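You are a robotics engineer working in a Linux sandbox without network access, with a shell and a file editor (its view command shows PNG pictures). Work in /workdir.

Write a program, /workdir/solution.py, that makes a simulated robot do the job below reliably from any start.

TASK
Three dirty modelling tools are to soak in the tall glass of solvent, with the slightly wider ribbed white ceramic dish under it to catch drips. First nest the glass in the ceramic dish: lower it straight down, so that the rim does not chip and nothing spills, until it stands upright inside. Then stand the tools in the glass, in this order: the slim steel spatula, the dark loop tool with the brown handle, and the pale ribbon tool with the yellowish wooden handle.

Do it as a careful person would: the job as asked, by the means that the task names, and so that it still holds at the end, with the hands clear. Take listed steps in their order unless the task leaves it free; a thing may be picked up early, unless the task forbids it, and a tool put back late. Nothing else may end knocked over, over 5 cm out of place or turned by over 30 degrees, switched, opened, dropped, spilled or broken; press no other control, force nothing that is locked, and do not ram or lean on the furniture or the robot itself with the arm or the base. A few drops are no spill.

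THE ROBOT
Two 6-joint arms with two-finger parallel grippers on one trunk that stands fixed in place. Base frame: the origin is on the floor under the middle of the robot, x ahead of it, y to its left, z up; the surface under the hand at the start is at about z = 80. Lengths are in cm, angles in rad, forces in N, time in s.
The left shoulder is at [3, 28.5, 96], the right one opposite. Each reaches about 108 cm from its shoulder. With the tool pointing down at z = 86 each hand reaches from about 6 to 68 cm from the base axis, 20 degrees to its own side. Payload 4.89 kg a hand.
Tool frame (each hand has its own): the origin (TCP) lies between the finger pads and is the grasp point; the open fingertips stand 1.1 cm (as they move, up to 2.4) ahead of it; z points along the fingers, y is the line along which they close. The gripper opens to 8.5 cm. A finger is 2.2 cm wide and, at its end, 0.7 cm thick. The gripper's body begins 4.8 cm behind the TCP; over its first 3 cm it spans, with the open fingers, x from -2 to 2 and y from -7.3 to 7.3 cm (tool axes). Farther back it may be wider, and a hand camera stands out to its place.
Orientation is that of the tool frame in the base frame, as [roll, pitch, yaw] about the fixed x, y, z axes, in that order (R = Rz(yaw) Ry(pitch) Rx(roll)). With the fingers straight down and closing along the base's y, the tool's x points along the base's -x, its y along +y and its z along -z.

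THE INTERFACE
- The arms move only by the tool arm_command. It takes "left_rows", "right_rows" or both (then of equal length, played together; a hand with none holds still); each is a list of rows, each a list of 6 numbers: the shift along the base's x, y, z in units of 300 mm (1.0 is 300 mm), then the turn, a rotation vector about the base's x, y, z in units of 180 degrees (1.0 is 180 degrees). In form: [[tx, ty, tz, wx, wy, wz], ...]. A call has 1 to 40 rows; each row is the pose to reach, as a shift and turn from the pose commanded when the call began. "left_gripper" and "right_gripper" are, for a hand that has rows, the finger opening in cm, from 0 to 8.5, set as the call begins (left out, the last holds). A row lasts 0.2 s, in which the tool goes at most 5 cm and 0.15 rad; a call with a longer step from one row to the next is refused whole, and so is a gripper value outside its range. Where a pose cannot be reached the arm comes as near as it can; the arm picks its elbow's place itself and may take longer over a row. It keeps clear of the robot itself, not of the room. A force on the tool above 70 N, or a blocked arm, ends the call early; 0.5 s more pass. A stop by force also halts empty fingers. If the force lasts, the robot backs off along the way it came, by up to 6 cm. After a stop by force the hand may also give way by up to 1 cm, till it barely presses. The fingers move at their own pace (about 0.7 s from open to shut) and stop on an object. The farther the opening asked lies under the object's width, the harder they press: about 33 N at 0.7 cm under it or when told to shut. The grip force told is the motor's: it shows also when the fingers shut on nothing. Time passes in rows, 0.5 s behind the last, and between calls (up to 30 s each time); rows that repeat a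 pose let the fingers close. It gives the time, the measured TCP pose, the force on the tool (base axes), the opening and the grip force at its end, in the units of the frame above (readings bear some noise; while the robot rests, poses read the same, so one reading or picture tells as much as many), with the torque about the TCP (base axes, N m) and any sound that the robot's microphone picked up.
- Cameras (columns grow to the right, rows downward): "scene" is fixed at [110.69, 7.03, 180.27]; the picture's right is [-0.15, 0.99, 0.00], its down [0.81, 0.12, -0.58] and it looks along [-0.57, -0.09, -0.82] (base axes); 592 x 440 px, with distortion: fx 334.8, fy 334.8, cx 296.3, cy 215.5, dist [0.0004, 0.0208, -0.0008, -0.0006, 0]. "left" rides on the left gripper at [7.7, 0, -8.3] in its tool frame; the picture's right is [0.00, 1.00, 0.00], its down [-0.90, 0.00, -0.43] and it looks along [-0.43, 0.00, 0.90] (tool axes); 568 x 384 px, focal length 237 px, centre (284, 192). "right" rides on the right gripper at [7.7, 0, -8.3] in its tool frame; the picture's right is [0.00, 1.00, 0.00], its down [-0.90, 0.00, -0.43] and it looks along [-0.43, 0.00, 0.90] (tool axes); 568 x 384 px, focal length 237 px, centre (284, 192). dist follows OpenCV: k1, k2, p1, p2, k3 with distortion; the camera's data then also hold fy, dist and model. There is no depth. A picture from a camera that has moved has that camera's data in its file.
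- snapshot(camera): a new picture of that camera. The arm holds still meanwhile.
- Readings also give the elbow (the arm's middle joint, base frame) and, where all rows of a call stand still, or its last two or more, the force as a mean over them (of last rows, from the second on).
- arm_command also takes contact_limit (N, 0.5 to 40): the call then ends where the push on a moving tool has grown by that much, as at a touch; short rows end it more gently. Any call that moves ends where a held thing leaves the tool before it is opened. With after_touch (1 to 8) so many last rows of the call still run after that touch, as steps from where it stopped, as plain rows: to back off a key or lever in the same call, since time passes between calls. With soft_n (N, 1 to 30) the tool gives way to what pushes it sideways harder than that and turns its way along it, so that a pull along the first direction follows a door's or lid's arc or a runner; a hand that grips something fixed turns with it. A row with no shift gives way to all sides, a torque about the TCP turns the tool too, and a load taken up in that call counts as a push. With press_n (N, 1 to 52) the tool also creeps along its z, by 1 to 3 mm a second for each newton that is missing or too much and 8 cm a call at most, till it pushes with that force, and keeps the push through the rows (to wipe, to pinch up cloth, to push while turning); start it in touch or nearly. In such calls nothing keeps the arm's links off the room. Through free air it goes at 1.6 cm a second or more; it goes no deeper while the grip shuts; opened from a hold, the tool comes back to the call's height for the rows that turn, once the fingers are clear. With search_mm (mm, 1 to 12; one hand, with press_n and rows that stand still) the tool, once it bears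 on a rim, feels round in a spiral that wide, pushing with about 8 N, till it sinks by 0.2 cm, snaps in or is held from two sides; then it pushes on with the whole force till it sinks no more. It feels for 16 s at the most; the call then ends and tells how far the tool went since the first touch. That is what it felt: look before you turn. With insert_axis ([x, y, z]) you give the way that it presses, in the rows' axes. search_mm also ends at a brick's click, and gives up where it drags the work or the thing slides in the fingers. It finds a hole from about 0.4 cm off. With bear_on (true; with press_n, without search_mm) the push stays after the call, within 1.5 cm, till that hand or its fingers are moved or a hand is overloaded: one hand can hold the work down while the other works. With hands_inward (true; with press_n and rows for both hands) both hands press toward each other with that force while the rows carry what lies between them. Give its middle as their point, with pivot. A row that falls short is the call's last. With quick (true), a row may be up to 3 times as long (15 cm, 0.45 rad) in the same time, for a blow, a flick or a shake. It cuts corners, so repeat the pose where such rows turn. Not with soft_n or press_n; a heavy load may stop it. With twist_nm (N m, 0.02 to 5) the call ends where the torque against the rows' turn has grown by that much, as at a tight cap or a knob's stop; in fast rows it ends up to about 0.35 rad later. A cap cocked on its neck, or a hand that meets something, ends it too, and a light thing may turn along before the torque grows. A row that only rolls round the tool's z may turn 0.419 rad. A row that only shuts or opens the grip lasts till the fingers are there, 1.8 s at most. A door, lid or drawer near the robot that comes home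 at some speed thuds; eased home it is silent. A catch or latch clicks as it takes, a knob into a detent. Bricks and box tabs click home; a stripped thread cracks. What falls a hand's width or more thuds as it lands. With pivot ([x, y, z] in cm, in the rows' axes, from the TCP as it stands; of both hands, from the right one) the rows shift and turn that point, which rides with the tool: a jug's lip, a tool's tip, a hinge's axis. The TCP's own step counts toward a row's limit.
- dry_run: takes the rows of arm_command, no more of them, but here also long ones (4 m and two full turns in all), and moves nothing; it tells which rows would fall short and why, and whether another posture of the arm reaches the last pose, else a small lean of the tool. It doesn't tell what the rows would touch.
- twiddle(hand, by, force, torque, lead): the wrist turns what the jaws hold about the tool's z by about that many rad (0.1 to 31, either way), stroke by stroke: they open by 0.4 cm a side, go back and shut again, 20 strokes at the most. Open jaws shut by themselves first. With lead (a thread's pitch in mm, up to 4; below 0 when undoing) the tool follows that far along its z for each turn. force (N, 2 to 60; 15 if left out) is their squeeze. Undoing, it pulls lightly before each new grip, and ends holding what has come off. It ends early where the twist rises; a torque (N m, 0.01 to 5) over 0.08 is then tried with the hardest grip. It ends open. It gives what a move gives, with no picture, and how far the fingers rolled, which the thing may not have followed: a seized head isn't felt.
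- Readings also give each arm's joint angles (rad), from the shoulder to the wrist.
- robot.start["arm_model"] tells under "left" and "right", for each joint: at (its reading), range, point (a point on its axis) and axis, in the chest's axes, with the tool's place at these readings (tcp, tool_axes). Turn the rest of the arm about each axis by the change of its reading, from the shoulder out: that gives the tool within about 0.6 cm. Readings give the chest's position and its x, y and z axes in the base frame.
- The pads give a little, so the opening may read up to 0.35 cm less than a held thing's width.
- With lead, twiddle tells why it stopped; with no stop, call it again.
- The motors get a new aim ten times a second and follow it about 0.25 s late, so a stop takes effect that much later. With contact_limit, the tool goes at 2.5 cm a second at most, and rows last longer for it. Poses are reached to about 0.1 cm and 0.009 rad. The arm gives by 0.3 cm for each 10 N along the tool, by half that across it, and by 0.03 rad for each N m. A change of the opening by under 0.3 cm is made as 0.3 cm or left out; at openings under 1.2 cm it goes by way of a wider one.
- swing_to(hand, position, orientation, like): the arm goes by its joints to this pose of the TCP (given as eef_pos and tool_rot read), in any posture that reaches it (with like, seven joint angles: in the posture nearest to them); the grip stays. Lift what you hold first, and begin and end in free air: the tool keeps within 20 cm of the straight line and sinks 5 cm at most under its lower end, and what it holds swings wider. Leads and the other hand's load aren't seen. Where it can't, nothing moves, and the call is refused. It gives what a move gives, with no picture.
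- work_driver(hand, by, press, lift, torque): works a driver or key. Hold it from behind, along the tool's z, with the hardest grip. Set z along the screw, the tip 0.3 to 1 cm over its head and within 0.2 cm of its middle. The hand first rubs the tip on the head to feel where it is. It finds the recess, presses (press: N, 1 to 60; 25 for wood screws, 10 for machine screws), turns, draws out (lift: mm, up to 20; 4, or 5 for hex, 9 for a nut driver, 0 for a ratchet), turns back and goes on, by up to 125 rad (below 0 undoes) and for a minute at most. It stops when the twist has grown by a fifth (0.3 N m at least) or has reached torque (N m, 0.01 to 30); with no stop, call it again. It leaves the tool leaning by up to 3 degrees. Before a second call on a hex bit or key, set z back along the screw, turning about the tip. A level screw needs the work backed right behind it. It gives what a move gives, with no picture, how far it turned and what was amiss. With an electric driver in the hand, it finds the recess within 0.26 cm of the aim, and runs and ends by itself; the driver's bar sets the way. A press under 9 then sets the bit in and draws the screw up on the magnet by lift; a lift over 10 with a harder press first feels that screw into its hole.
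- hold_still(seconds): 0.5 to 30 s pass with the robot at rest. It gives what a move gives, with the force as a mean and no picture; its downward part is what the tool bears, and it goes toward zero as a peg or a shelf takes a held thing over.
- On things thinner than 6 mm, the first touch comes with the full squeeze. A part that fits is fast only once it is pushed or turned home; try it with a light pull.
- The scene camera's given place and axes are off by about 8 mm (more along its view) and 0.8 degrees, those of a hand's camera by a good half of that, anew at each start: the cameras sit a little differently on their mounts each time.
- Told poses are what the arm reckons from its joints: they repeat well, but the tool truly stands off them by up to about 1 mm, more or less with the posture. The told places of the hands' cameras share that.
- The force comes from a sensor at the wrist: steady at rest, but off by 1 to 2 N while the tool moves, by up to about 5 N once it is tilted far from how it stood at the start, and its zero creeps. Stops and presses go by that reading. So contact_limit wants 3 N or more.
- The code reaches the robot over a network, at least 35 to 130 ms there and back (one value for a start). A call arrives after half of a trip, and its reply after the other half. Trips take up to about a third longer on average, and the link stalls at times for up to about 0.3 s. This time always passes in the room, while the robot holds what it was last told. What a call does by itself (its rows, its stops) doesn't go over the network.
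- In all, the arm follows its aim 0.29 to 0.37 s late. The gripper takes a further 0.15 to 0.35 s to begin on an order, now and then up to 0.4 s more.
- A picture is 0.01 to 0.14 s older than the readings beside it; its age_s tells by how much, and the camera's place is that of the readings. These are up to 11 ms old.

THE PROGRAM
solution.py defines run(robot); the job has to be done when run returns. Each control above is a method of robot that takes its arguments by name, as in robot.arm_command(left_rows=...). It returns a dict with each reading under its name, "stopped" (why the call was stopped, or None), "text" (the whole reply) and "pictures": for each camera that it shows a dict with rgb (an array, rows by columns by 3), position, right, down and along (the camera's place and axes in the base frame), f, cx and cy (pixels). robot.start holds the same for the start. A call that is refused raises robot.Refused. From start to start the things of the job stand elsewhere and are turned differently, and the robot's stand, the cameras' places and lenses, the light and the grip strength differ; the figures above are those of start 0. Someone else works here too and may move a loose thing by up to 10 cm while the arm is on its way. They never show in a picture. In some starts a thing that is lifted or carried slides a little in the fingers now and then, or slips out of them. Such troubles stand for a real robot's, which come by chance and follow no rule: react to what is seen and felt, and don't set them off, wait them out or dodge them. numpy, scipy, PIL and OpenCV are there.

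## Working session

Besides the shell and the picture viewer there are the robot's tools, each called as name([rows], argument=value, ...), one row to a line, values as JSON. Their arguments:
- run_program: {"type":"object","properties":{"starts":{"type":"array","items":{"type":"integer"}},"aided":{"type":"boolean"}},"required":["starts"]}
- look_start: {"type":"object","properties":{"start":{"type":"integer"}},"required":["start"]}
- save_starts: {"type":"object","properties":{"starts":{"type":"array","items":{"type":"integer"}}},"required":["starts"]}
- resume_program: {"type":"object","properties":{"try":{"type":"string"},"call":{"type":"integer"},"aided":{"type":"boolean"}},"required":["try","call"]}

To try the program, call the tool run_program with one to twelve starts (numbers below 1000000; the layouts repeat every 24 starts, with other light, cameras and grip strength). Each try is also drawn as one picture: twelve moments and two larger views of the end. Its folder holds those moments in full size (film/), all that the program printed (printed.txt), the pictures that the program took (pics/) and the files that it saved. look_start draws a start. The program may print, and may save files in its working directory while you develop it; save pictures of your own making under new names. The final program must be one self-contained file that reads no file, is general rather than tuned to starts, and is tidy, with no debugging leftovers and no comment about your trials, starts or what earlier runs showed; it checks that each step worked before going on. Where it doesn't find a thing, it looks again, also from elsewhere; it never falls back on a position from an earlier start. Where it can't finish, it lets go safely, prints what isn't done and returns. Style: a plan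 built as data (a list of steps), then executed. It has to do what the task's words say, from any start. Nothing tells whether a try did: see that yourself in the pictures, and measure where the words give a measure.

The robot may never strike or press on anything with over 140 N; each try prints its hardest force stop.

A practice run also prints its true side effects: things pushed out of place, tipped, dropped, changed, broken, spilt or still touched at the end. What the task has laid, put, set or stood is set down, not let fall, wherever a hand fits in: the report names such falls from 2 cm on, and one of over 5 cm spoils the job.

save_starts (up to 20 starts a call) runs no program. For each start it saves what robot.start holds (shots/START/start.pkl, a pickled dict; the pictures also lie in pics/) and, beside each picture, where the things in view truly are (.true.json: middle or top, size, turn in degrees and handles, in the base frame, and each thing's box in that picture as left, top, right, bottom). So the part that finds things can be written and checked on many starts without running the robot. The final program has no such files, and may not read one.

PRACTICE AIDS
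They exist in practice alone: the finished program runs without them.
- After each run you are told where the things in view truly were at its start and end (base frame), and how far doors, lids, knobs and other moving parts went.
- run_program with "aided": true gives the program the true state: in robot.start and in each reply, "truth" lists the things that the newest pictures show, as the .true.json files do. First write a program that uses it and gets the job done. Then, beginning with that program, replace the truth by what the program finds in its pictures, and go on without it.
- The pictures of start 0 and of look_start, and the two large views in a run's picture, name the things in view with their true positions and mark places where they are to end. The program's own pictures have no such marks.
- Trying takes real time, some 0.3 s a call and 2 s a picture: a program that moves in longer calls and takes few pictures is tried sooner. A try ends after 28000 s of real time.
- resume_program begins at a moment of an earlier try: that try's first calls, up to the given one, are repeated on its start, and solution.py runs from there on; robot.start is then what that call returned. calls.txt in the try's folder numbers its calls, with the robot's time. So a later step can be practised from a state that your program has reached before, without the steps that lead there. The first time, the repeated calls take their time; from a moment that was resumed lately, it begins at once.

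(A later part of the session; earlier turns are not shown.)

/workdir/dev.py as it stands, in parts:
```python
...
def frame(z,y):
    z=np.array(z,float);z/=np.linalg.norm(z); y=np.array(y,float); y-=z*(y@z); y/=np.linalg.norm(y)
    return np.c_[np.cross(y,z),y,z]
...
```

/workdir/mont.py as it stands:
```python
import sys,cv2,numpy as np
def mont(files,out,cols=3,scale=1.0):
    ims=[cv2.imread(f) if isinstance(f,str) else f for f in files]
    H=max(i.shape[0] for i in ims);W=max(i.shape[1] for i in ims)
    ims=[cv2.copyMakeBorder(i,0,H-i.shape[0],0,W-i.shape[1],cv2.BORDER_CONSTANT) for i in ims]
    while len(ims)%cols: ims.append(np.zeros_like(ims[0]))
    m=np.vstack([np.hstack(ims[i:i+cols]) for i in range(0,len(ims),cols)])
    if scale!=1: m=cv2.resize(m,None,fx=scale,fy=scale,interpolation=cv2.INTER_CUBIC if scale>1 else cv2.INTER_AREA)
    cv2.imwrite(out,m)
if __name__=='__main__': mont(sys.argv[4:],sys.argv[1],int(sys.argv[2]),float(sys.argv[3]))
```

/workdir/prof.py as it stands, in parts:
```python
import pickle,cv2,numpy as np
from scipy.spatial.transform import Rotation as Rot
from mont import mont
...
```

View /workdir/v/a.png

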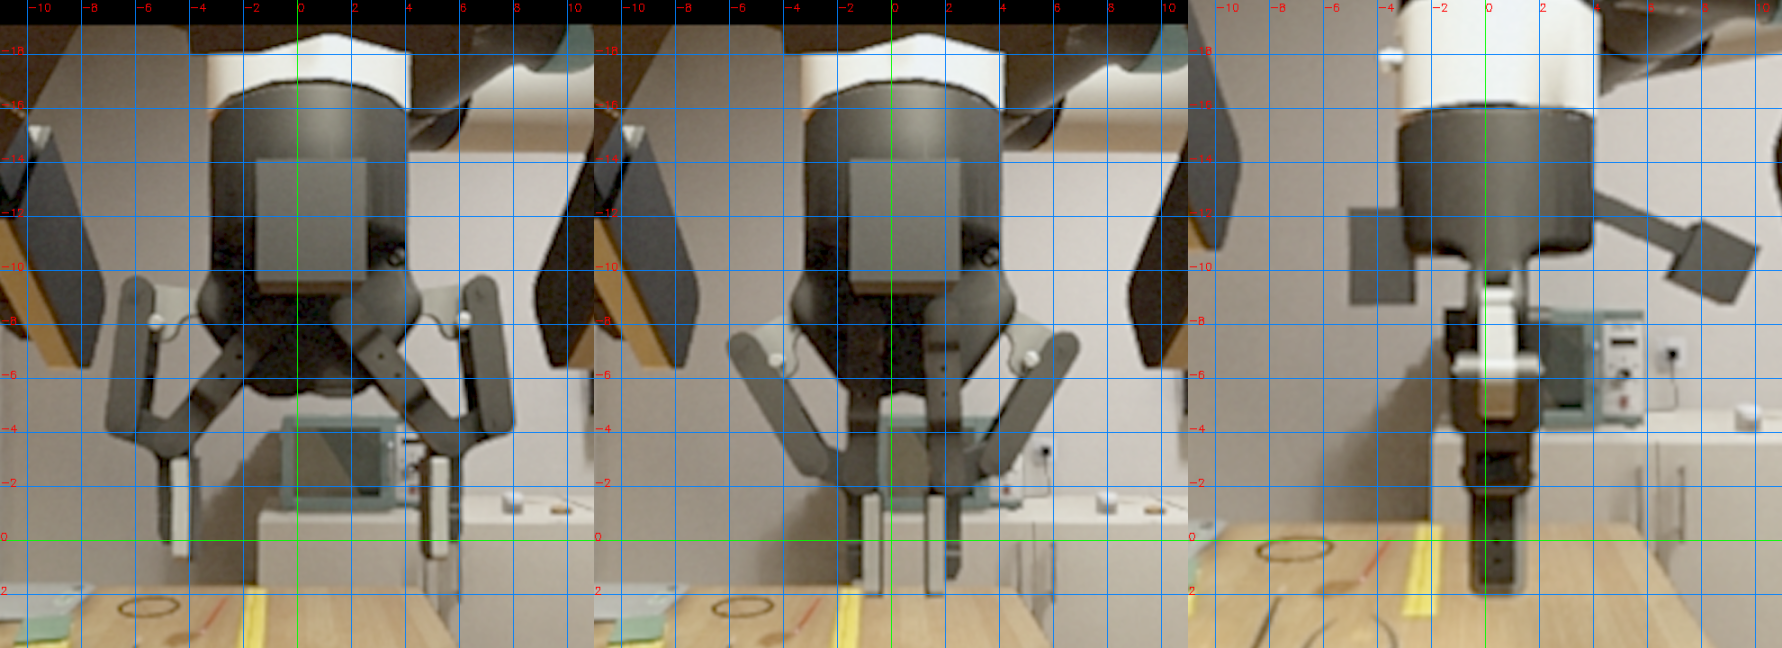

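```bash
cd /workdir; mkdir -p src; cat > src/a_head.py <<'E'
"""Nest the tall glass in the ribbed dish, then stand three modelling tools in the glass.

Lengths are in cm, angles in rad, all in the robot's base frame unless said otherwise.
"""
import itertools
from dataclasses import dataclass, replace

import cv2
import numpy as np
from scipy import ndimage, optimize
from scipy.spatial.transform import Rotation

HANDS = ("left", "right")
UP = np.array([0.0, 0.0, 1.0])
TABLE_Z = 80.0


class Failed(Exception):
    """An attempt did not work out; the message says how."""


# ---------------------------------------------------------------- geometry

def unit(v):
    v = np.asarray(v, float)
    return v / np.linalg.norm(v, axis=-1, keepdims=True)


def turn(rotvec):
    return Rotation.from_rotvec(rotvec).as_matrix()


def rotvec(R):
    return Rotation.from_matrix(R).as_rotvec()


def heading(azimuth):
    return np.array([np.cos(azimuth), np.sin(azimuth), 0.0])


def leaning(azimuth, lean=0.0):
    """Hand orientation with the camera toward azimuth and the fingers leaning that way too."""
    z = heading(azimuth) * np.sin(lean) - UP * np.cos(lean)
    x = heading(azimuth) * np.cos(lean) + UP * np.sin(lean)
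    return np.column_stack([x, np.cross(z, x), z])


def other(hand):
    return HANDS[1 - HANDS.index(hand)]


E
cat > src/b_arm.py <<'E'
# ---------------------------------------------------------------- the robot's body

TIP_Z = 2.4          # how far the nearly shut fingertips stand ahead of the TCP
PAD_HALF = 1.1       # half a finger's width
FULL_OPEN = 8.5


def chain(a, b, radius, count):
    """Balls (x, y, z, radius) in a row from a to b."""
    return np.column_stack([np.linspace(a, b, count), np.full(count, radius)])


def fingertip_z(opening):
    return TIP_Z - 1.3 * (opening / FULL_OPEN) ** 2.6


def finger_balls(opening):
    """The two fingers' last links as balls in the tool frame."""
    tip = fingertip_z(opening)
    return np.vstack([chain([x, side * (opening / 2 + 0.6), tip - 0.6],
                            [x, side * (opening / 2 + 0.6), tip - 3.6], 0.65, 4)
                      for side in (-1, 1) for x in (-0.5, 0.5)])


def gripper_balls(opening):
    """Knuckles, body, camera and cable box as balls in the tool frame."""
    tip = fingertip_z(opening)
    parts = [chain([0, 0, -7], [0, 0, -9], 2.6, 2), chain([0, 0, -12], [0, 0, -21], 4.0, 5),
             chain([4.5, 0, -12], [8.1, 0, -9.9], 1.9, 3),
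             chain([-4.2, -0.7, -9.6], [-4.2, 0.7, -9.6], 1.5, 2),
             chain([-4.2, -0.7, -11.2], [-4.2, 0.7, -11.2], 1.5, 2)]
    for side in (-1, 1):
        root = [0, side * (opening / 2 + 1.0), tip - 4.9]
        knee = [0, side * (opening / 2 + 2.4), tip - 5.0]
        elbow = [0, side * (5.5 + 0.11 * opening), -6.6 - 0.25 * opening]
        parts += [chain(knee, elbow, 1.3, 4), chain(root, [0, side * 1.5, -7.5], 1.6, 3),
                  chain(elbow, [0, side * 3.0, -8.8], 1.5, 2)]
    return np.vstack(parts)


class Arm:
    """Kinematics of one arm, kept to the elbow-up posture and away from singular ones."""

    JOINTS = [0, 1, 3, 4, 5, 6]

    def __init__(self, start, hand):
        model = start["arm_model"][hand]
        chest, axes = np.array(start["chest position"]), np.array(start["chest axes"])
        self.rest = np.array(model["at"])[self.JOINTS]
        self.points = np.array(model["point"])[self.JOINTS] @ axes + chest
        self.axes = unit(np.array(model["axis"])[self.JOINTS] @ axes)
        self.tcp = np.array(model["tcp"]) @ axes + chest
        self.tool = Rotation.from_matrix((np.array(model["tool_axes"]) @ axes).T).as_matrix()
        self.low, self.high = (np.array(model["range"])[self.JOINTS] + [0.06, -0.06]).T
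        self.low[[2, 4]], self.high[4] = (0.3, 0.35), np.pi - 0.35
        self.cross = [np.cross(np.eye(3), axis) for axis in self.axes]
        _, shoulder, elbow, wrist1, wrist2, flange = self.points
        inward = unit(wrist2 - wrist1)
        wrist3 = flange - 10.0 * self.tool[:, 2]
        self.links = {
            1: chain(shoulder, elbow + 13.0 * inward, 6.5, 7),
            2: np.vstack([chain(elbow, wrist1, 5.0, 8), chain(elbow, elbow + 13.0 * inward, 6.5, 3)]),
            3: chain(wrist1 - 1.5 * inward, wrist2, 5.2, 4),
            4: np.vstack([chain(wrist2 - 0.15 * (wrist3 - wrist2), wrist3, 5.2, 3),
                          chain(wrist3 - 1.5 * self.tool[:, 2], flange - 4.0 * self.tool[:, 2], 4.8, 3)])}

    def frames(self, q):
        """Each link's turn and shift from its rest place, for joint angles q (n by 6)."""
        R, t, frames = np.eye(3)[None], np.zeros((1, 3)), []
        for angle, K, point in zip((np.atleast_2d(q) - self.rest).T, self.cross, self.points):
            joint = np.eye(3) + np.sin(angle)[:, None, None] * K + (1 - np.cos(angle))[:, None, None] * (K @ K)
            t = t + (R @ (point - joint @ point)[..., None])[..., 0]
            R = R @ joint
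            frames.append((R, t))
        return frames

    def poses(self, q):
        R, t = self.frames(q)[-1]
        return R @ self.tcp + t, R @ self.tool

    def balls(self, q, on_hand):
        """Centres (n by m by 3) and radii of the links' balls, then of those that ride on the hand."""
        frames = self.frames(q)
        riding = np.column_stack([on_hand[:, :3] @ self.tool.T + self.tcp, on_hand[:, 3]])
        parts = [*self.links.items(), (5, riding)]
        centres = [b[:, :3] @ frames[i][0].transpose(0, 2, 1) + frames[i][1][:, None] for i, b in parts]
        return np.concatenate(centres, axis=1), np.concatenate([b[:, 3] for _, b in parts])

    def solve(self, p, R, seed=None):
        """Joint angles for a batch of hand poses, and which of them are within reach."""
        p, R = np.atleast_2d(p), np.reshape(R, (-1, 3, 3))
        q = np.tile(self.rest if seed is None else seed, (len(p), 1))
        for _ in range(40):
            frames = self.frames(q)
            at = frames[-1][0] @ self.tcp + frames[-1][1]
            error = np.hstack([p - at, 30 * rotvec(R @ (frames[-1][0] @ self.tool).transpose(0, 2, 1))])
            miss = np.linalg.norm(error, axis=1)
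            if miss.max() < 0.01:
                break
            J = np.stack([np.hstack([np.cross(F @ axis, at - F @ point - t), 30 * F @ axis])
                          for (F, t), axis, point in zip(frames, self.axes, self.points)], axis=2)
            step = np.linalg.solve(J.transpose(0, 2, 1) @ J + np.eye(6), J.transpose(0, 2, 1) @ error[..., None])[..., 0]
            q += step * (0.35 / np.maximum(0.35, np.abs(step).max(axis=1, keepdims=True)))
            q[:, :5] = np.clip(q[:, :5], self.low[:5], self.high[:5])
        q[:, 5] = (q[:, 5] + np.pi) % (2 * np.pi) - np.pi
        return q, (miss < 0.05) & (q[:, 5] > self.low[5]) & (q[:, 5] < self.high[5])


def straight(a, b, spacing=0.5):
    """Hand poses along the straight way from pose a to pose b."""
    w = rotvec(b[1] @ a[1].T)
    count = 2 + int(max(np.linalg.norm(b[0] - a[0]), 30 * np.linalg.norm(w)) / spacing)
    share = np.linspace(0, 1, count)[:, None]
    return a[0] + share * (b[0] - a[0]), turn(share * w) @ a[1]


def joint_line(corners, spacing=0.02):
    return np.vstack([np.linspace(a, b, 2 + int(np.abs(b - a).max() / spacing))
                      for a, b in zip(corners, corners[1:])])


class Body:
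    """Moves the real arms and keeps their newest readings."""

    def __init__(self, robot):
        self.robot = robot
        self.now = robot.start
        self.arms = {hand: Arm(robot.start, hand) for hand in HANDS}

    def pose(self, hand):
        return (np.array(self.now[f"{hand}_eef_pos"]),
                Rotation.from_euler("xyz", self.now[f"{hand}_tool_rot"]).as_matrix())

    def joints(self, hand):
        return np.array(self.now[f"{hand}_joint angles"])[Arm.JOINTS]

    def opening(self, hand):
        return self.now[f"{hand}_grip_width"]

    def command(self, hand, rows, **options):
        try:
            self.now = self.robot.arm_command(**{f"{hand}_rows": np.asarray(rows).tolist()}, **options)
        except self.robot.Refused as refusal:
            raise Failed(f"the {hand} arm refused a move: {refusal}") from None
        return self.now["stopped"]

    def follow(self, hand, path, step=4.0, ease=True, **options):
        """Play dense hand poses at up to step cm a row; tell why the arm stopped early, if it did."""
        p, R = path
        turns = np.linalg.norm(rotvec(R[1:] @ R[:-1].transpose(0, 2, 1)), axis=1)
        cost = np.r_[0, np.cumsum(np.maximum(np.linalg.norm(np.diff(p, axis=0), axis=1), 33 * turns) + 1e-9)]
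        rows = max(1, int(np.ceil(cost[-1] / step)))
        paces = np.ones(rows)
        if ease:
            paces = np.r_[0.3, 0.7, paces[2:], 0.7, 0.3]
        marks = np.cumsum(paces) / paces.sum() * cost[-1]
        spots = np.column_stack([np.interp(marks, cost, p[:, k]) for k in range(3)])
        attitudes = Slerp(cost, Rotation.from_matrix(R))(np.minimum(marks, cost[-1])).as_matrix()
        while len(spots):
            p0, R0 = self.pose(hand)
            turned = rotvec(attitudes[:40] @ R0.T)
            count = max(1, int(np.sum(np.cumsum(np.linalg.norm(turned, axis=1) > 2.8) == 0)))
            stopped = self.command(hand, np.hstack([(spots[:count] - p0) / 30, turned[:count] / np.pi]), **options)
            if stopped:
                return stopped
            spots, attitudes = spots[count:], attitudes[count:]
        return None

    def move(self, hand, p, R=None, step=4.0, **options):
        here = self.pose(hand)
        return self.follow(hand, straight(here, (np.asarray(p, float), here[1] if R is None else R)), step, **options)

    def feel(self, hand, p, R=None, step=0.2, force=3.5):
        """Creep toward a pose; tell whether something was touched on the way."""
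        return self.move(hand, p, R, step, ease=False, contact_limit=force) is not None

    def grip(self, hand, opening):
        self.command(hand, np.zeros((7, 6)), **{f"{hand}_gripper": float(opening)})
        return self.opening(hand)


E
sed -i 's/from scipy.spatial.transform import Rotation$/from scipy.spatial.transform import Rotation, Slerp/' src/a_head.py
cat > lib.py <<'E'
import glob,pickle
for _f in sorted(glob.glob('/workdir/src/*.py')): exec(compile(open(_f).read(),_f,'exec'))
np.set_printoptions(precision=2,suppress=True,linewidth=170)
def load(s): return pickle.load(open(f'/workdir/shots/{s}/start.pkl','rb'))
E
cat > t1.py <<'E'
from lib import *
import time
st=load(0); A={h:Arm(st,h) for h in HANDS}
r=np.radians
V={'right':[((33,-32,116),180,0),((36,-22,114),215,8),((40,-14,116),150,-8),((52,-24,121),200,-10),((60,-16,121),225,-5),((72,-22,122),240,0),((80,-14,122),250,-5)],
'left':[((33,24,116),180,0),((36,14,114),145,8),((40,8,116),210,-8),((54,22,121),170,-10),((64,18,121),140,-5),((76,30,122),130,0),((86,30,121),110,0),((86,20,121),120,-10),((90,36,118),100,-5)]}
for h in V:
    for p,az,l in V[h]:
        t=time.time(); q,ok=A[h].solve(np.array(p,float),leaning(r(az),r(l))); print(h,p,q,ok,round(time.time()-t,3))
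for p,az in [((90.7,14.2,86.7),-69),((88.5,5.7,86.8),-43),((90.7,29.2,86.7),-69),((88.5,20.7,86.8),-43),((59.9,-9,85.6),-95)]:
    R=leaning(r(az),r(55)); print(az,A['left'].solve(np.array(p)-R@[-1.1,0,2.4],R))
R=leaning(r(85),r(55)); print(A['right'].solve(np.array((59,-19,85.6))-R@[-1.1,0,2.4],R))
E
python3 t1.py
```

```text
right (33, -32, 116) [[-0.13 -0.57  1.92  1.36  1.57 -0.13]] [ True] 0.005
right (36, -22, 114) [[ 0.24 -0.28  1.79  1.38  1.62 -0.36]] [ True] 0.001
right (40, -14, 116) [[ 0.45 -0.2   1.73  1.61  1.69  0.96]] [ True] 0.005
right (52, -24, 121) [[ 0.07 -0.13  1.57  1.61  1.52 -0.27]] [ True] 0.001
right (60, -16, 121) [[ 0.2   0.18  1.22  1.47  1.52 -0.58]] [ True] 0.004
right (72, -22, 122) [[ 0.1   0.51  0.72  1.23  1.57 -0.95]] [ True] 0.005
right (80, -14, 122) [[ 0.17  0.92  0.3   0.95  1.49 -1.05]] [False] 0.028
left (33, 24, 116) [[ 0.16 -0.47  1.88  1.41  1.57  0.16]] [ True] 0.002
left (36, 14, 114) [[ 0.43 -0.16  1.7   1.4   1.6  -0.18]] [ True] 0.002
left (40, 8, 116) [[ 0.57 -0.09  1.63  1.61  1.69  1.09]] [ True] 0.006
left (54, 22, 121) [[ 0.13 -0.07  1.52  1.62  1.56 -0.04]] [ True] 0.003
left (64, 18, 121) [[ 0.16  0.26  1.13  1.46  1.53 -0.54]] [ True] 0.006
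left (76, 30, 122) [[-0.02  0.58  0.6   1.19  1.57 -0.89]] [ True] 0.005
left (86, 30, 121) [[-0.02  1.07  0.3   0.65  1.57 -1.24]] [False] 0.034
left (86, 20, 121) [[ 0.06  0.98  0.3   0.98  1.43 -0.98]] [False] 0.022
left (90, 36, 118) [[-0.11  1.17  0.3   0.57  1.48 -1.51]] [False] 0.029
-69 (array([[-0.07,  0.95,  1.21,  2.55,  0.67,  2.06]]), array([ True]))
-43 (array([[0.12, 0.92, 1.39, 3.17, 1.07, 2.75]]), array([ True]))
-69 (array([[-0.26,  0.9 ,  1.24,  2.28,  0.62,  1.75]]), array([ True]))
-43 (array([[-0.1 ,  0.84,  1.54,  3.13,  0.91,  2.56]]), array([ True]))
-95 (array([[0.28, 0.68, 1.76, 2.7 , 0.64, 1.9 ]]), array([ True]))
(array([[-0.23,  0.39,  2.11,  2.31,  0.62,  1.33]]), array([ True]))
```

```bash
cd /workdir; cat > exp3.py <<'E'
import pickle
np.set_printoptions(precision=2,suppress=True,linewidth=170)
r=np.radians
def aimed(z,az):
    z=unit(z); x=heading(az); x=unit(x-z*(x@z)); return np.column_stack([x,np.cross(z,x),z])
SURVEY={'right':[((33,-32,116),180,(0,0)),((36,-22,114),215,(-.15,-.1)),((40,-14,116),150,(.15,-.1)),((52,-24,121),200,(.15,.05)),((60,-16,121),225,(.1,.05)),((70,-24,121),240,(.1,.1)),((78,-16,121),250,(.25,.1)),((40,-48,122),180,(0,0))],
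'left':[((33,24,116),180,(0,0)),((36,14,114),145,(-.15,.1)),((40,8,116),210,(.15,.1)),((54,22,121),170,(.15,0)),((64,18,121),140,(.1,-.05)),((76,32,121),130,(.1,-.1)),((86,32,120),100,(.3,-.1)),((85,21,120),110,(.35,-.05)),((91,36,117),80,(.35,-.2)),((40,48,122),180,(0,0))]}
def run(robot):
    B=Body(robot); log=[]; T={t['name']:t for t in robot.start['truth']}
    def snap(c,tag):
        x=robot.snapshot(camera=c); e=dict(tag=tag,cam=c,pic=x['pictures'][c],now={k:v for k,v in B.now.items() if k not in('pictures','arm_model','text','truth')},truth=x['truth'])
        log.append(e)
        for t in x['truth']:
            o=T.get(t['name'])
            if o and np.linalg.norm(np.subtract(o['centre'],t['centre']))>.25: print('  MOVED',tag,B.now['t'],t['name'],o['centre'],o.get('yaw'),'->',t['centre'],t.get('yaw'),t.get('tilt'),t.get('foot_top_z'))
            T[t['name']]=t
    def go(h,p,R,step=4):
        q,ok=B.arms[h].solve(np.array(p,float),R)
        if not ok[0]: print('unreachable',h,p,q); return
        s=B.follow(h,B.arms[h].poses(joint_line([B.joints(h),q[0]])),step)
        if s: print(s)
    try:
        for h in ('right','left'):
            if h=='right': go('left',(40,48,122),leaning(np.pi))
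            for p,az,d in SURVEY[h]:
                go(h,p,aimed([*d,-1],r(az))); snap(h,'survey')
        h='right'; D=leaning(np.pi)
        g=np.array(T['tall glass']['centre']); go(h,[*g[:2],110],D); snap(h,'glass'); g=np.array(T['tall glass']['centre']); B.move(h,[*g[:2],101]); snap(h,'glass')
        g=np.array(T['tall glass']['centre']);d=np.array(T['spirit dish']['centre'])
        B.move(h,[*g[:2],101]);B.move(h,[*g[:2],92.5],step=2); print('glass',B.grip(h,5.2),B.now['t']); B.move(h,[*g[:2],98.5],step=1); snap(h,'held'); B.move(h,[*d[:2],98.5],step=2); snap(h,'held');snap('scene','held')
        d=np.array(T['spirit dish']['centre']); B.move(h,[*d[:2],98.5],step=2)
        print(B.feel(h,[*d[:2],92],step=.3),B.pose(h)[0],B.opening(h)); B.grip(h,8.5); B.move(h,[*d[:2],108],step=2); snap(h,'nested')
        print(T['tall glass'])
        B.move(h,[*d[:2],116]);  go(h,(40,-48,122),D)
        for name,h,sgn,back,zb,psi,tilt in (('steel spatula','right',-1,3.2,85.5,90,25),('dark loop tool','left',1,1.2,86.6,-150,20),('pale ribbon tool','left',1,2.0,86.6,-60,22)):
            snap('scene',name); t=T[name]; az=r(t['yaw'])+(np.pi if sgn<0 else 0); u=heading(az); L=t['size'][0]
            R=leaning(az,r(55)); corner=np.array([-1.1,0,2.4])
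            gp=np.array([*t['centre'][:2],zb])-u*(L/2-back)
            p=gp-R@corner
            if h=='left': go(h,(60,35,118),leaning(az,r(55)))
            go(h,p-u*12+UP*14+([-8,8,0] if h=='left' else [0,0,0]),R); snap(h,name+' far')
            B.move(h,p-u*6+UP*7);snap(h,name+' mid'); B.grip(h,2.8); B.move(h,p-u*1+UP*2.5,step=2); snap(h,name+' near'); B.move(h,p+UP*.8,step=1)
            print(name,'touch',B.feel(h,p-UP*.6,step=.12),B.pose(h)[0]-p,B.now['t'])
            B.move(h,B.pose(h)[0]+UP*.05); print('grip',B.grip(h,0),B.now[h+'_grip_force']); snap(h,name+' gripped')
            B.move(h,B.pose(h)[0]+UP*3,step=1); snap(h,name+' lifted'); print(B.opening(h),T[name])
            print(B.move(h,p-u*12+UP*16+([-8,8,0] if h=='left' else [0,0,0]),step=3))
            if h=='left': go(h,(55,30,122),leaning(az,r(45)),3)
            g=np.array(T['tall glass']['centre']); rim=95.8
            R2=leaning(r(psi),-r(tilt)); w=heading(r(psi))
            slope=r(7) if 'ribbon' in name else 0
            tdir=R2@np.array([np.sin(r(35)-slope),0,np.cos(r(35)-slope)]); grip=np.array([-.78,0,2.15])
            ext=L-back
            p2=np.array([*g[:2],0])+w*(0.0 if 'loop' not in name else 1.1)-R2@grip-tdir*ext; p2[2]+=82.2
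            go(h,p2+UP*17,R2,3); snap(h,name+' above'); o=other(h)
            side=1 if o=='left' else -1
            cam=g+[0,side*22,22]; z=unit(g+[0,0,12]-cam); Ro=aimed(z,np.pi if 1 else 0)
            go(o,np.array([g[0]+8,g[1]+side*22,112]),aimed([0,-side,-.8],np.pi)); snap(o,name+' watch'); print(B.opening(h),T[name])
            B.move(h,p2+UP*14)
            print('insert',B.feel(h,p2-UP*1.0,step=.4),B.pose(h)[0]-p2,B.now['t'],B.opening(h)); snap(o,name+' in'); print(T[name])
            B.grip(h,B.opening(h)+.7); B.move(h,B.pose(h)[0]+UP*10,step=1.5); snap(o,name+' out');snap(h,name+' out'); print(T[name],T['tall glass'])
            go(o,(40,48*side,122),D); B.grip(h,8.5); B.move(h,B.pose(h)[0]+UP*8); go(h,(40,-48*side,122),D)
        snap('scene','end')
    finally:
        pickle.dump(log,open('log.pkl','wb'))
E
cat src/*.py exp3.py > solution.py
```

```text
(no output)
```

run_program(starts=[0], aided=true)

```text
start 0: the program ran to its end; ended at 266 s after 154 calls; force stops 0; side effects: none; picture: runs/005_start0/film.png
truly, at the start (base frame, cm): tall glass middle [25.8, -6.1, 87.5], turned 126.0 degrees; spirit dish middle [38.0, 6.3, 82.3], turned -149.0 degrees; steel spatula middle [59.5, -13.8, 85.8], turned -95.0 degrees; dark loop tool middle [92.4, 9.7, 86.8], turned -69.0 degrees; pale ribbon tool middle [93.6, 1.0, 86.4], turned -43.0 degrees; long-nosed pliers middle [64.3, 15.8, 87.1], turned -121.0 degrees; pliers arm middle [67.5, 16.7, 87.1], turned to 0.0 degrees (shut 0.0, open 32.0); clay nugget middle [66.2, -20.5, 86.0]; purple clay shaper middle [64.0, -13.6, 85.8], turned -107.0 degrees; bamboo board middle [73.8, 10.2, 86.0], turned -69.0 degrees; clay twist middle [73.5, -12.8, 87.2]; clay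 dog model middle [79.6, -4.3, 97.8], turned -67.0 degrees
truly, at the end (base frame, cm): tall glass middle [38.0, 6.4, 88.3], turned 126.0 degrees; spirit dish middle [38.0, 6.3, 82.3], turned -149.0 degrees; steel spatula middle [37.6, 4.4, 90.1], turned -113.0 degrees; pale ribbon tool middle [37.4, 7.3, 90.0], turned -66.0 degrees; clay pellet middle [49.9, 47.7, 81.2]; clay pellet middle [50.7, 54.4, 81.1]; clay pellet middle [49.6, 58.2, 81.0]; clay coil middle [54.2, 45.8, 81.0]; calipers leg middle [50.0, -57.0, 80.4], turned to 0.0 degrees (shut -10.0, open 70.0); aluminium tray middle [54.5, 50.5, 80.6], turned -86.0 degrees; clay coil middle [54.8, 55.7, 80.9]; thick clay roll middle [58.6, 52.0, 81.4]; calipers middle [54.0, -59.2, 80.4], turned -84.0 degrees
truly, parts that move: pliers arm turns from 0 (shut) to 32 (open) degrees: 0 at the start, 0 to 0 on the way, 0 at the end; plywood turntable turns from 0 (shut) to 360 (open) degrees: 0 at the start, 0 to 0.3 on the way, 0.2 at the end; calipers leg turns from -10 (shut) to 70 (open) degrees: 0 at the start, 0 to 0 on the way, 0 at the end; middle bench drawer slides from 0 (shut) to 360 (open) mm: 0 at the start, 0 to 0 on the way, 0 at the end
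, 81.0] None None None
  MOVED pale ribbon tool far 208.9 clay pellet [58.7, 43.2, 81.2] None -> [49.9, 47.7, 81.2] None None None
  MOVED pale ribbon tool mid 211.0 clay crumb [77.3, -12.7, 87.5] 9.0 -> [77.7, -0.7, 86.6] -26.0 0 [86.5, 86.8]
  MOVED pale ribbon tool mid 211.0 clay crumb [77.7, -0.7, 86.6] -26.0 -> [77.3, -12.7, 87.5] 9.0 0 [87.3, 87.7]
  MOVED pale ribbon tool near 215.8 clay crumb [77.3, -12.7, 87.5] 9.0 -> [77.7, -0.7, 86.6] -26.0 0 [86.5, 86.8]
  MOVED pale ribbon tool near 215.8 clay crumb [77.7, -0.7, 86.6] -26.0 -> [77.3, -12.7, 87.5] 9.0 0 [87.3, 87.7]
pale ribbon tool touch True [-0.01  0.02 -0.11] 220.4
grip 1.32 33.0
  MOVED pale ribbon tool gripped 224.3 clay crumb [77.3, -12.7, 87.5] 9.0 -> [77.7, -0.7, 86.6] -26.0 0 [86.5, 86.8]
  MOVED pale ribbon tool gripped 224.3 clay crumb [77.7, -0.7, 86.6] -26.0 -> [87.7, -9.5, 87.5] -88.0 0 [87.3, 87.6]
  MOVED pale ribbon tool lifted 226.2 pale ribbon tool [93.6, 1.1, 86.5] -43.0 -> [93.6, 1.1, 89.5] -43.0 25 [88.1, 90.9]
  MOVED pale ribbon tool lifted 226.2 clay crumb [87.7, -9.5, 87.5] -88.0 -> [77.7, -0.7, 86.6] -26.0 0 [86.5, 86.8]
  MOVED pale ribbon tool lifted 226.2 clay crumb [77.7, -0.7, 86.6] -26.0 -> [77.3, -12.7, 87.5] 9.0 0 [87.3, 87.7]
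1.32 {'name': 'pale ribbon tool', 'centre': [93.6, 1.1, 89.5], 'size': [16.0, 1.5, 0.8], 'yaw': -43.0, 'tilt': 25, 'foot_top_z': [88.1, 90.9]}
None
  MOVED pale ribbon tool above 236.0 pale ribbon tool [93.6, 1.1, 89.5] -43.0 -> [37.5, 7.1, 107.1] -66.0 91 [99.1, 115.1]
0.71 {'name': 'pale ribbon tool', 'centre': [37.5, 7.1, 107.1], 'size': [16.0, 1.5, 0.8], 'yaw': -66.0, 'tilt': 91, 'foot_top_z': [99.1, 115.1]}
insert True [-0.01  0.03 -0.09] 248.6 0.71
  MOVED pale ribbon tool in 248.6 pale ribbon tool [37.5, 7.1, 107.1] -66.0 -> [37.5, 7.1, 90.0] -65.0 91 [82.0, 98.0]
{'name': 'pale ribbon tool', 'centre': [37.5, 7.1, 90.0], 'size': [16.0, 1.5, 0.8], 'yaw': -65.0, 'tilt': 91, 'foot_top_z': [82.0, 98.0]}
{'name': 'pale ribbon tool', 'centre': [37.4, 7.3, 90.0], 'size': [16.0, 1.5, 0.8], 'yaw': -66.0, 'tilt': 90, 'foot_top_z': [82.0, 98.0]} {'name': 'tall glass', 'centre': [38.0, 6.4, 88.3], 'size': [6.4, 6.2, 15.0], 'yaw': 126.0, 'tilt': 0, 'foot_top_z': [80.8, 95.8]}
  MOVED end 265.9 clay pellet [49.9, 47.7, 81.2] None -> [50.7, 54.4, 81.1] None None None
  MOVED end 265.9 clay pellet [50.7, 54.4, 81.1] None -> [49.6, 58.2, 81.0] None None None
  MOVED end 265.9 clay coil [54.2, 45.8, 81.0] None -> [54.8, 55.7, 80.9] None None None
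```

```bash
cd /workdir; grep -v 'MOVED.*clay \(cr\|pe\|co\)' runs/005_start0/printed.txt | sed "s/'name': //g; s/'size': \[[^]]*\], //g" | cut -c1-200 | head -42; python3 - <<'E'
import pickle,cv2
from mont import mont
L=pickle.load(open('runs/005_start0/log.pkl','rb'))
ims=[]
for e in L:
    if any(e['tag'].endswith(k) for k in(' near',' lifted',' watch',' in',' out')):
        im=e['pic']['rgb'][...,::-1].copy(); cv2.putText(im,e['tag']+' '+e['cam'],(5,20),0,.7,(0,255,0),2); ims.append(im)
mont(ims,'v/a.png',6,0.56)
E
```

```text
glass 6.19 59.2
  MOVED held 61.7 tall glass [25.8, -6.1, 87.5] 126.0 -> [25.7, -6.0, 93.6] 126.0 0 [86.1, 101.1]
  MOVED held 64.6 tall glass [25.7, -6.0, 93.6] 126.0 -> [38.0, 6.4, 93.5] 126.0 0 [86.0, 101.0]
True [38.03  6.3  93.25] 6.19
  MOVED nested 75.9 tall glass [38.0, 6.4, 93.5] 126.0 -> [38.0, 6.4, 88.3] 126.0 0 [80.8, 95.8]
{'tall glass', 'centre': [38.0, 6.4, 88.3], 'yaw': 126.0, 'tilt': 0, 'foot_top_z': [80.8, 95.8]}
steel spatula touch True [ 0.07 -0.09 -0.03] 96.5
grip 0.36 28.8
  MOVED steel spatula lifted 102.6 steel spatula [59.5, -13.8, 85.8] -95.0 -> [59.5, -13.8, 88.8] -95.0 0 [88.5, 89.1]
0.36 {'steel spatula', 'centre': [59.5, -13.8, 88.8], 'yaw': -95.0, 'tilt': 0, 'foot_top_z': [88.5, 89.1]}
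None
  MOVED steel spatula above 109.9 steel spatula [59.5, -13.8, 88.8] -95.0 -> [38.0, 4.5, 107.1] -94.0 84 [99.1, 115.0]
0.32 {'steel spatula', 'centre': [38.0, 4.5, 107.1], 'yaw': -94.0, 'tilt': 84, 'foot_top_z': [99.1, 115.0]}
insert True [0.05 0.05 0.14] 122.3 0.32
  MOVED steel spatula in 122.3 steel spatula [38.0, 4.5, 107.1] -94.0 -> [38.0, 4.6, 90.2] -91.0 84 [82.2, 98.1]
{'steel spatula', 'centre': [38.0, 4.6, 90.2], 'yaw': -91.0, 'tilt': 84, 'foot_top_z': [82.2, 98.1]}
{'steel spatula', 'centre': [38.0, 4.4, 90.1], 'yaw': -89.0, 'tilt': 83, 'foot_top_z': [82.2, 98.1]} {'tall glass', 'centre': [38.0, 6.4, 88.3], 'yaw': 126.0, 'tilt': 0, 'foot_top_z': [80.8, 95.8]}
dark loop tool touch True [ 0.05  0.01 -0.11] 157.2
grip 0.76 32.6
  MOVED dark loop tool lifted 163.2 dark loop tool [92.3, 9.8, 86.8] -70.0 -> [92.3, 9.8, 89.8] -70.0 3 [89.3, 90.3]
0.76 {'dark loop tool', 'centre': [92.3, 9.8, 89.8], 'yaw': -70.0, 'tilt': 3, 'foot_top_z': [89.3, 90.3]}
None
  MOVED dark loop tool above 174.2 dark loop tool [92.3, 9.8, 89.8] -70.0 -> [39.0, 7.0, 105.0] -150.0 84 [99.4, 110.6]
0.71 {'dark loop tool', 'centre': [39.0, 7.0, 105.0], 'yaw': -150.0, 'tilt': 84, 'foot_top_z': [99.4, 110.6]}
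insert True [ 0.07 -0.05  2.77] 185.3 0.71
  MOVED dark loop tool in 185.3 dark loop tool [39.0, 7.0, 105.0] -150.0 -> [39.1, 7.0, 90.7] -150.0 84 [85.1, 96.4]
{'dark loop tool', 'centre': [39.1, 7.0, 90.7], 'yaw': -150.0, 'tilt': 84, 'foot_top_z': [85.1, 96.4]}
  MOVED dark loop tool out 190.1 steel spatula [38.0, 4.4, 90.1] -89.0 -> [37.6, 4.4, 90.1] -113.0 83 [82.2, 98.1]
  MOVED dark loop tool out 190.1 dark loop tool [39.1, 7.0, 90.7] -150.0 -> [38.9, 5.7, 87.5] 84.0 107 [82.0, 93.0]
{'dark loop tool', 'centre': [38.9, 5.7, 87.5], 'yaw': 84.0, 'tilt': 107, 'foot_top_z': [82.0, 93.0]} {'tall glass', 'centre': [38.0, 6.4, 88.3], 'yaw': 126.0, 'tilt': 0, 'foot_top_z': [80.8, 95.8]}
pale ribbon tool touch True [-0.01  0.02 -0.11] 220.4
grip 1.32 33.0
  MOVED pale ribbon tool lifted 226.2 pale ribbon tool [93.6, 1.1, 86.5] -43.0 -> [93.6, 1.1, 89.5] -43.0 25 [88.1, 90.9]
1.32 {'pale ribbon tool', 'centre': [93.6, 1.1, 89.5], 'yaw': -43.0, 'tilt': 25, 'foot_top_z': [88.1, 90.9]}
None
  MOVED pale ribbon tool above 236.0 pale ribbon tool [93.6, 1.1, 89.5] -43.0 -> [37.5, 7.1, 107.1] -66.0 91 [99.1, 115.1]
0.71 {'pale ribbon tool', 'centre': [37.5, 7.1, 107.1], 'yaw': -66.0, 'tilt': 91, 'foot_top_z': [99.1, 115.1]}
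insert True [-0.01  0.03 -0.09] 248.6 0.71
  MOVED pale ribbon tool in 248.6 pale ribbon tool [37.5, 7.1, 107.1] -66.0 -> [37.5, 7.1, 90.0] -65.0 91 [82.0, 98.0]
{'pale ribbon tool', 'centre': [37.5, 7.1, 90.0], 'yaw': -65.0, 'tilt': 91, 'foot_top_z': [82.0, 98.0]}
{'pale ribbon tool', 'centre': [37.4, 7.3, 90.0], 'yaw': -66.0, 'tilt': 90, 'foot_top_z': [82.0, 98.0]} {'tall glass', 'centre': [38.0, 6.4, 88.3], 'yaw': 126.0, 'tilt': 0, 'foot_top_z': [80.8, 95.8]}
```

View /workdir/v/a.png

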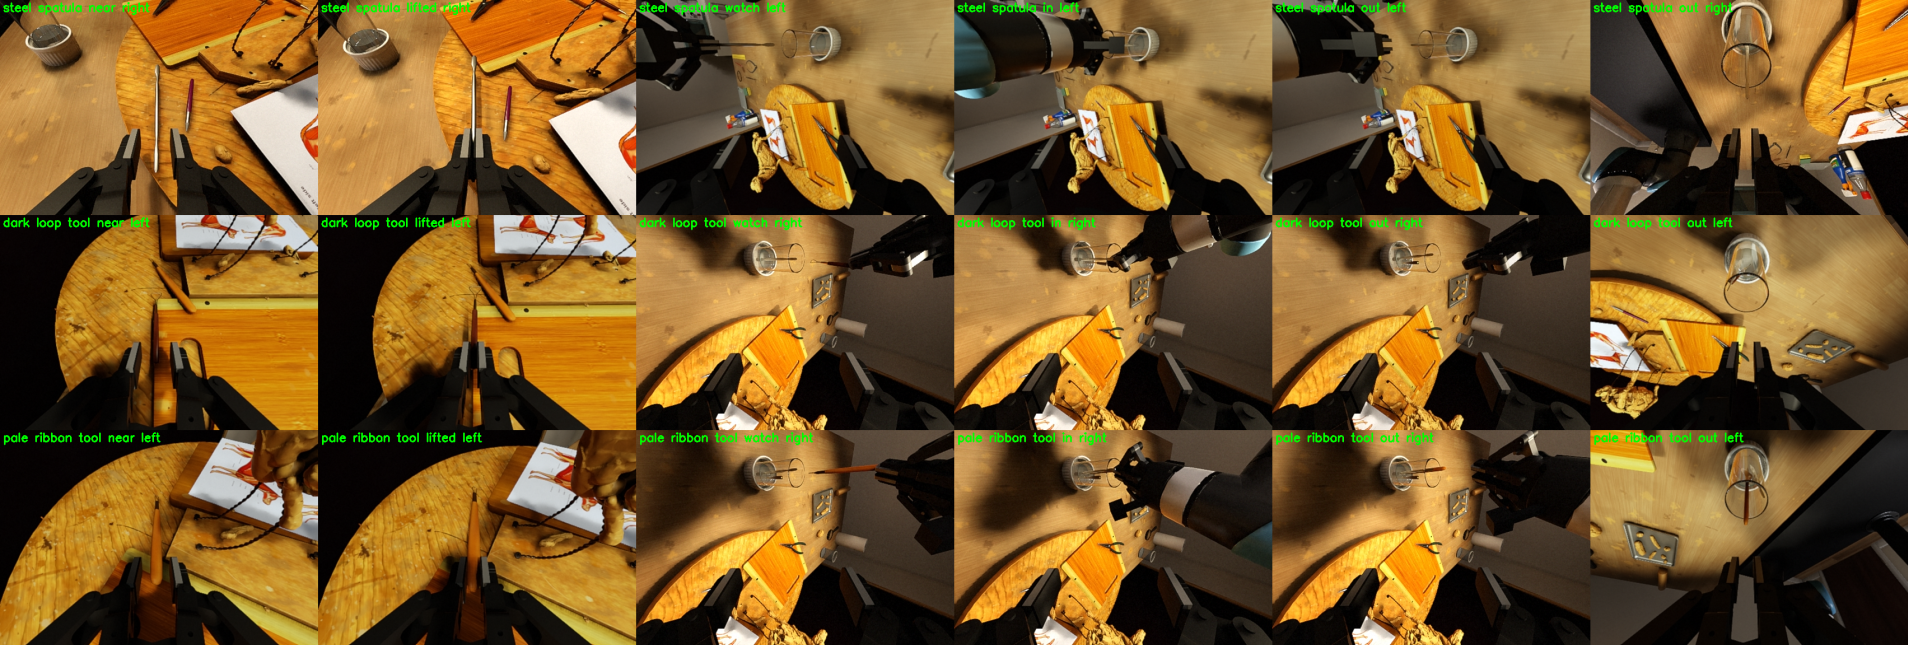

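```bash
cd /workdir; python3 - <<'E'
s=open('exp3.py').read()
s=s.replace("r=np.radians\n","r=np.radians\n_f=open('log.txt','w')\ndef print(*a):\n    _f.write(' '.join(map(str,a))+'\\n'); _f.flush()\n",1)
s=s.replace("if o and np.linalg","if o and not t['name'].startswith(('clay cr','clay pe','clay co')) and np.linalg")
s=s.replace("    finally:","    except Failed as e:\n        print('FAILED',e)\n    finally:")
open('exp3.py','w').write(s)
E
cat src/*.py exp3.py > solution.py
```

```text
(no output)
```

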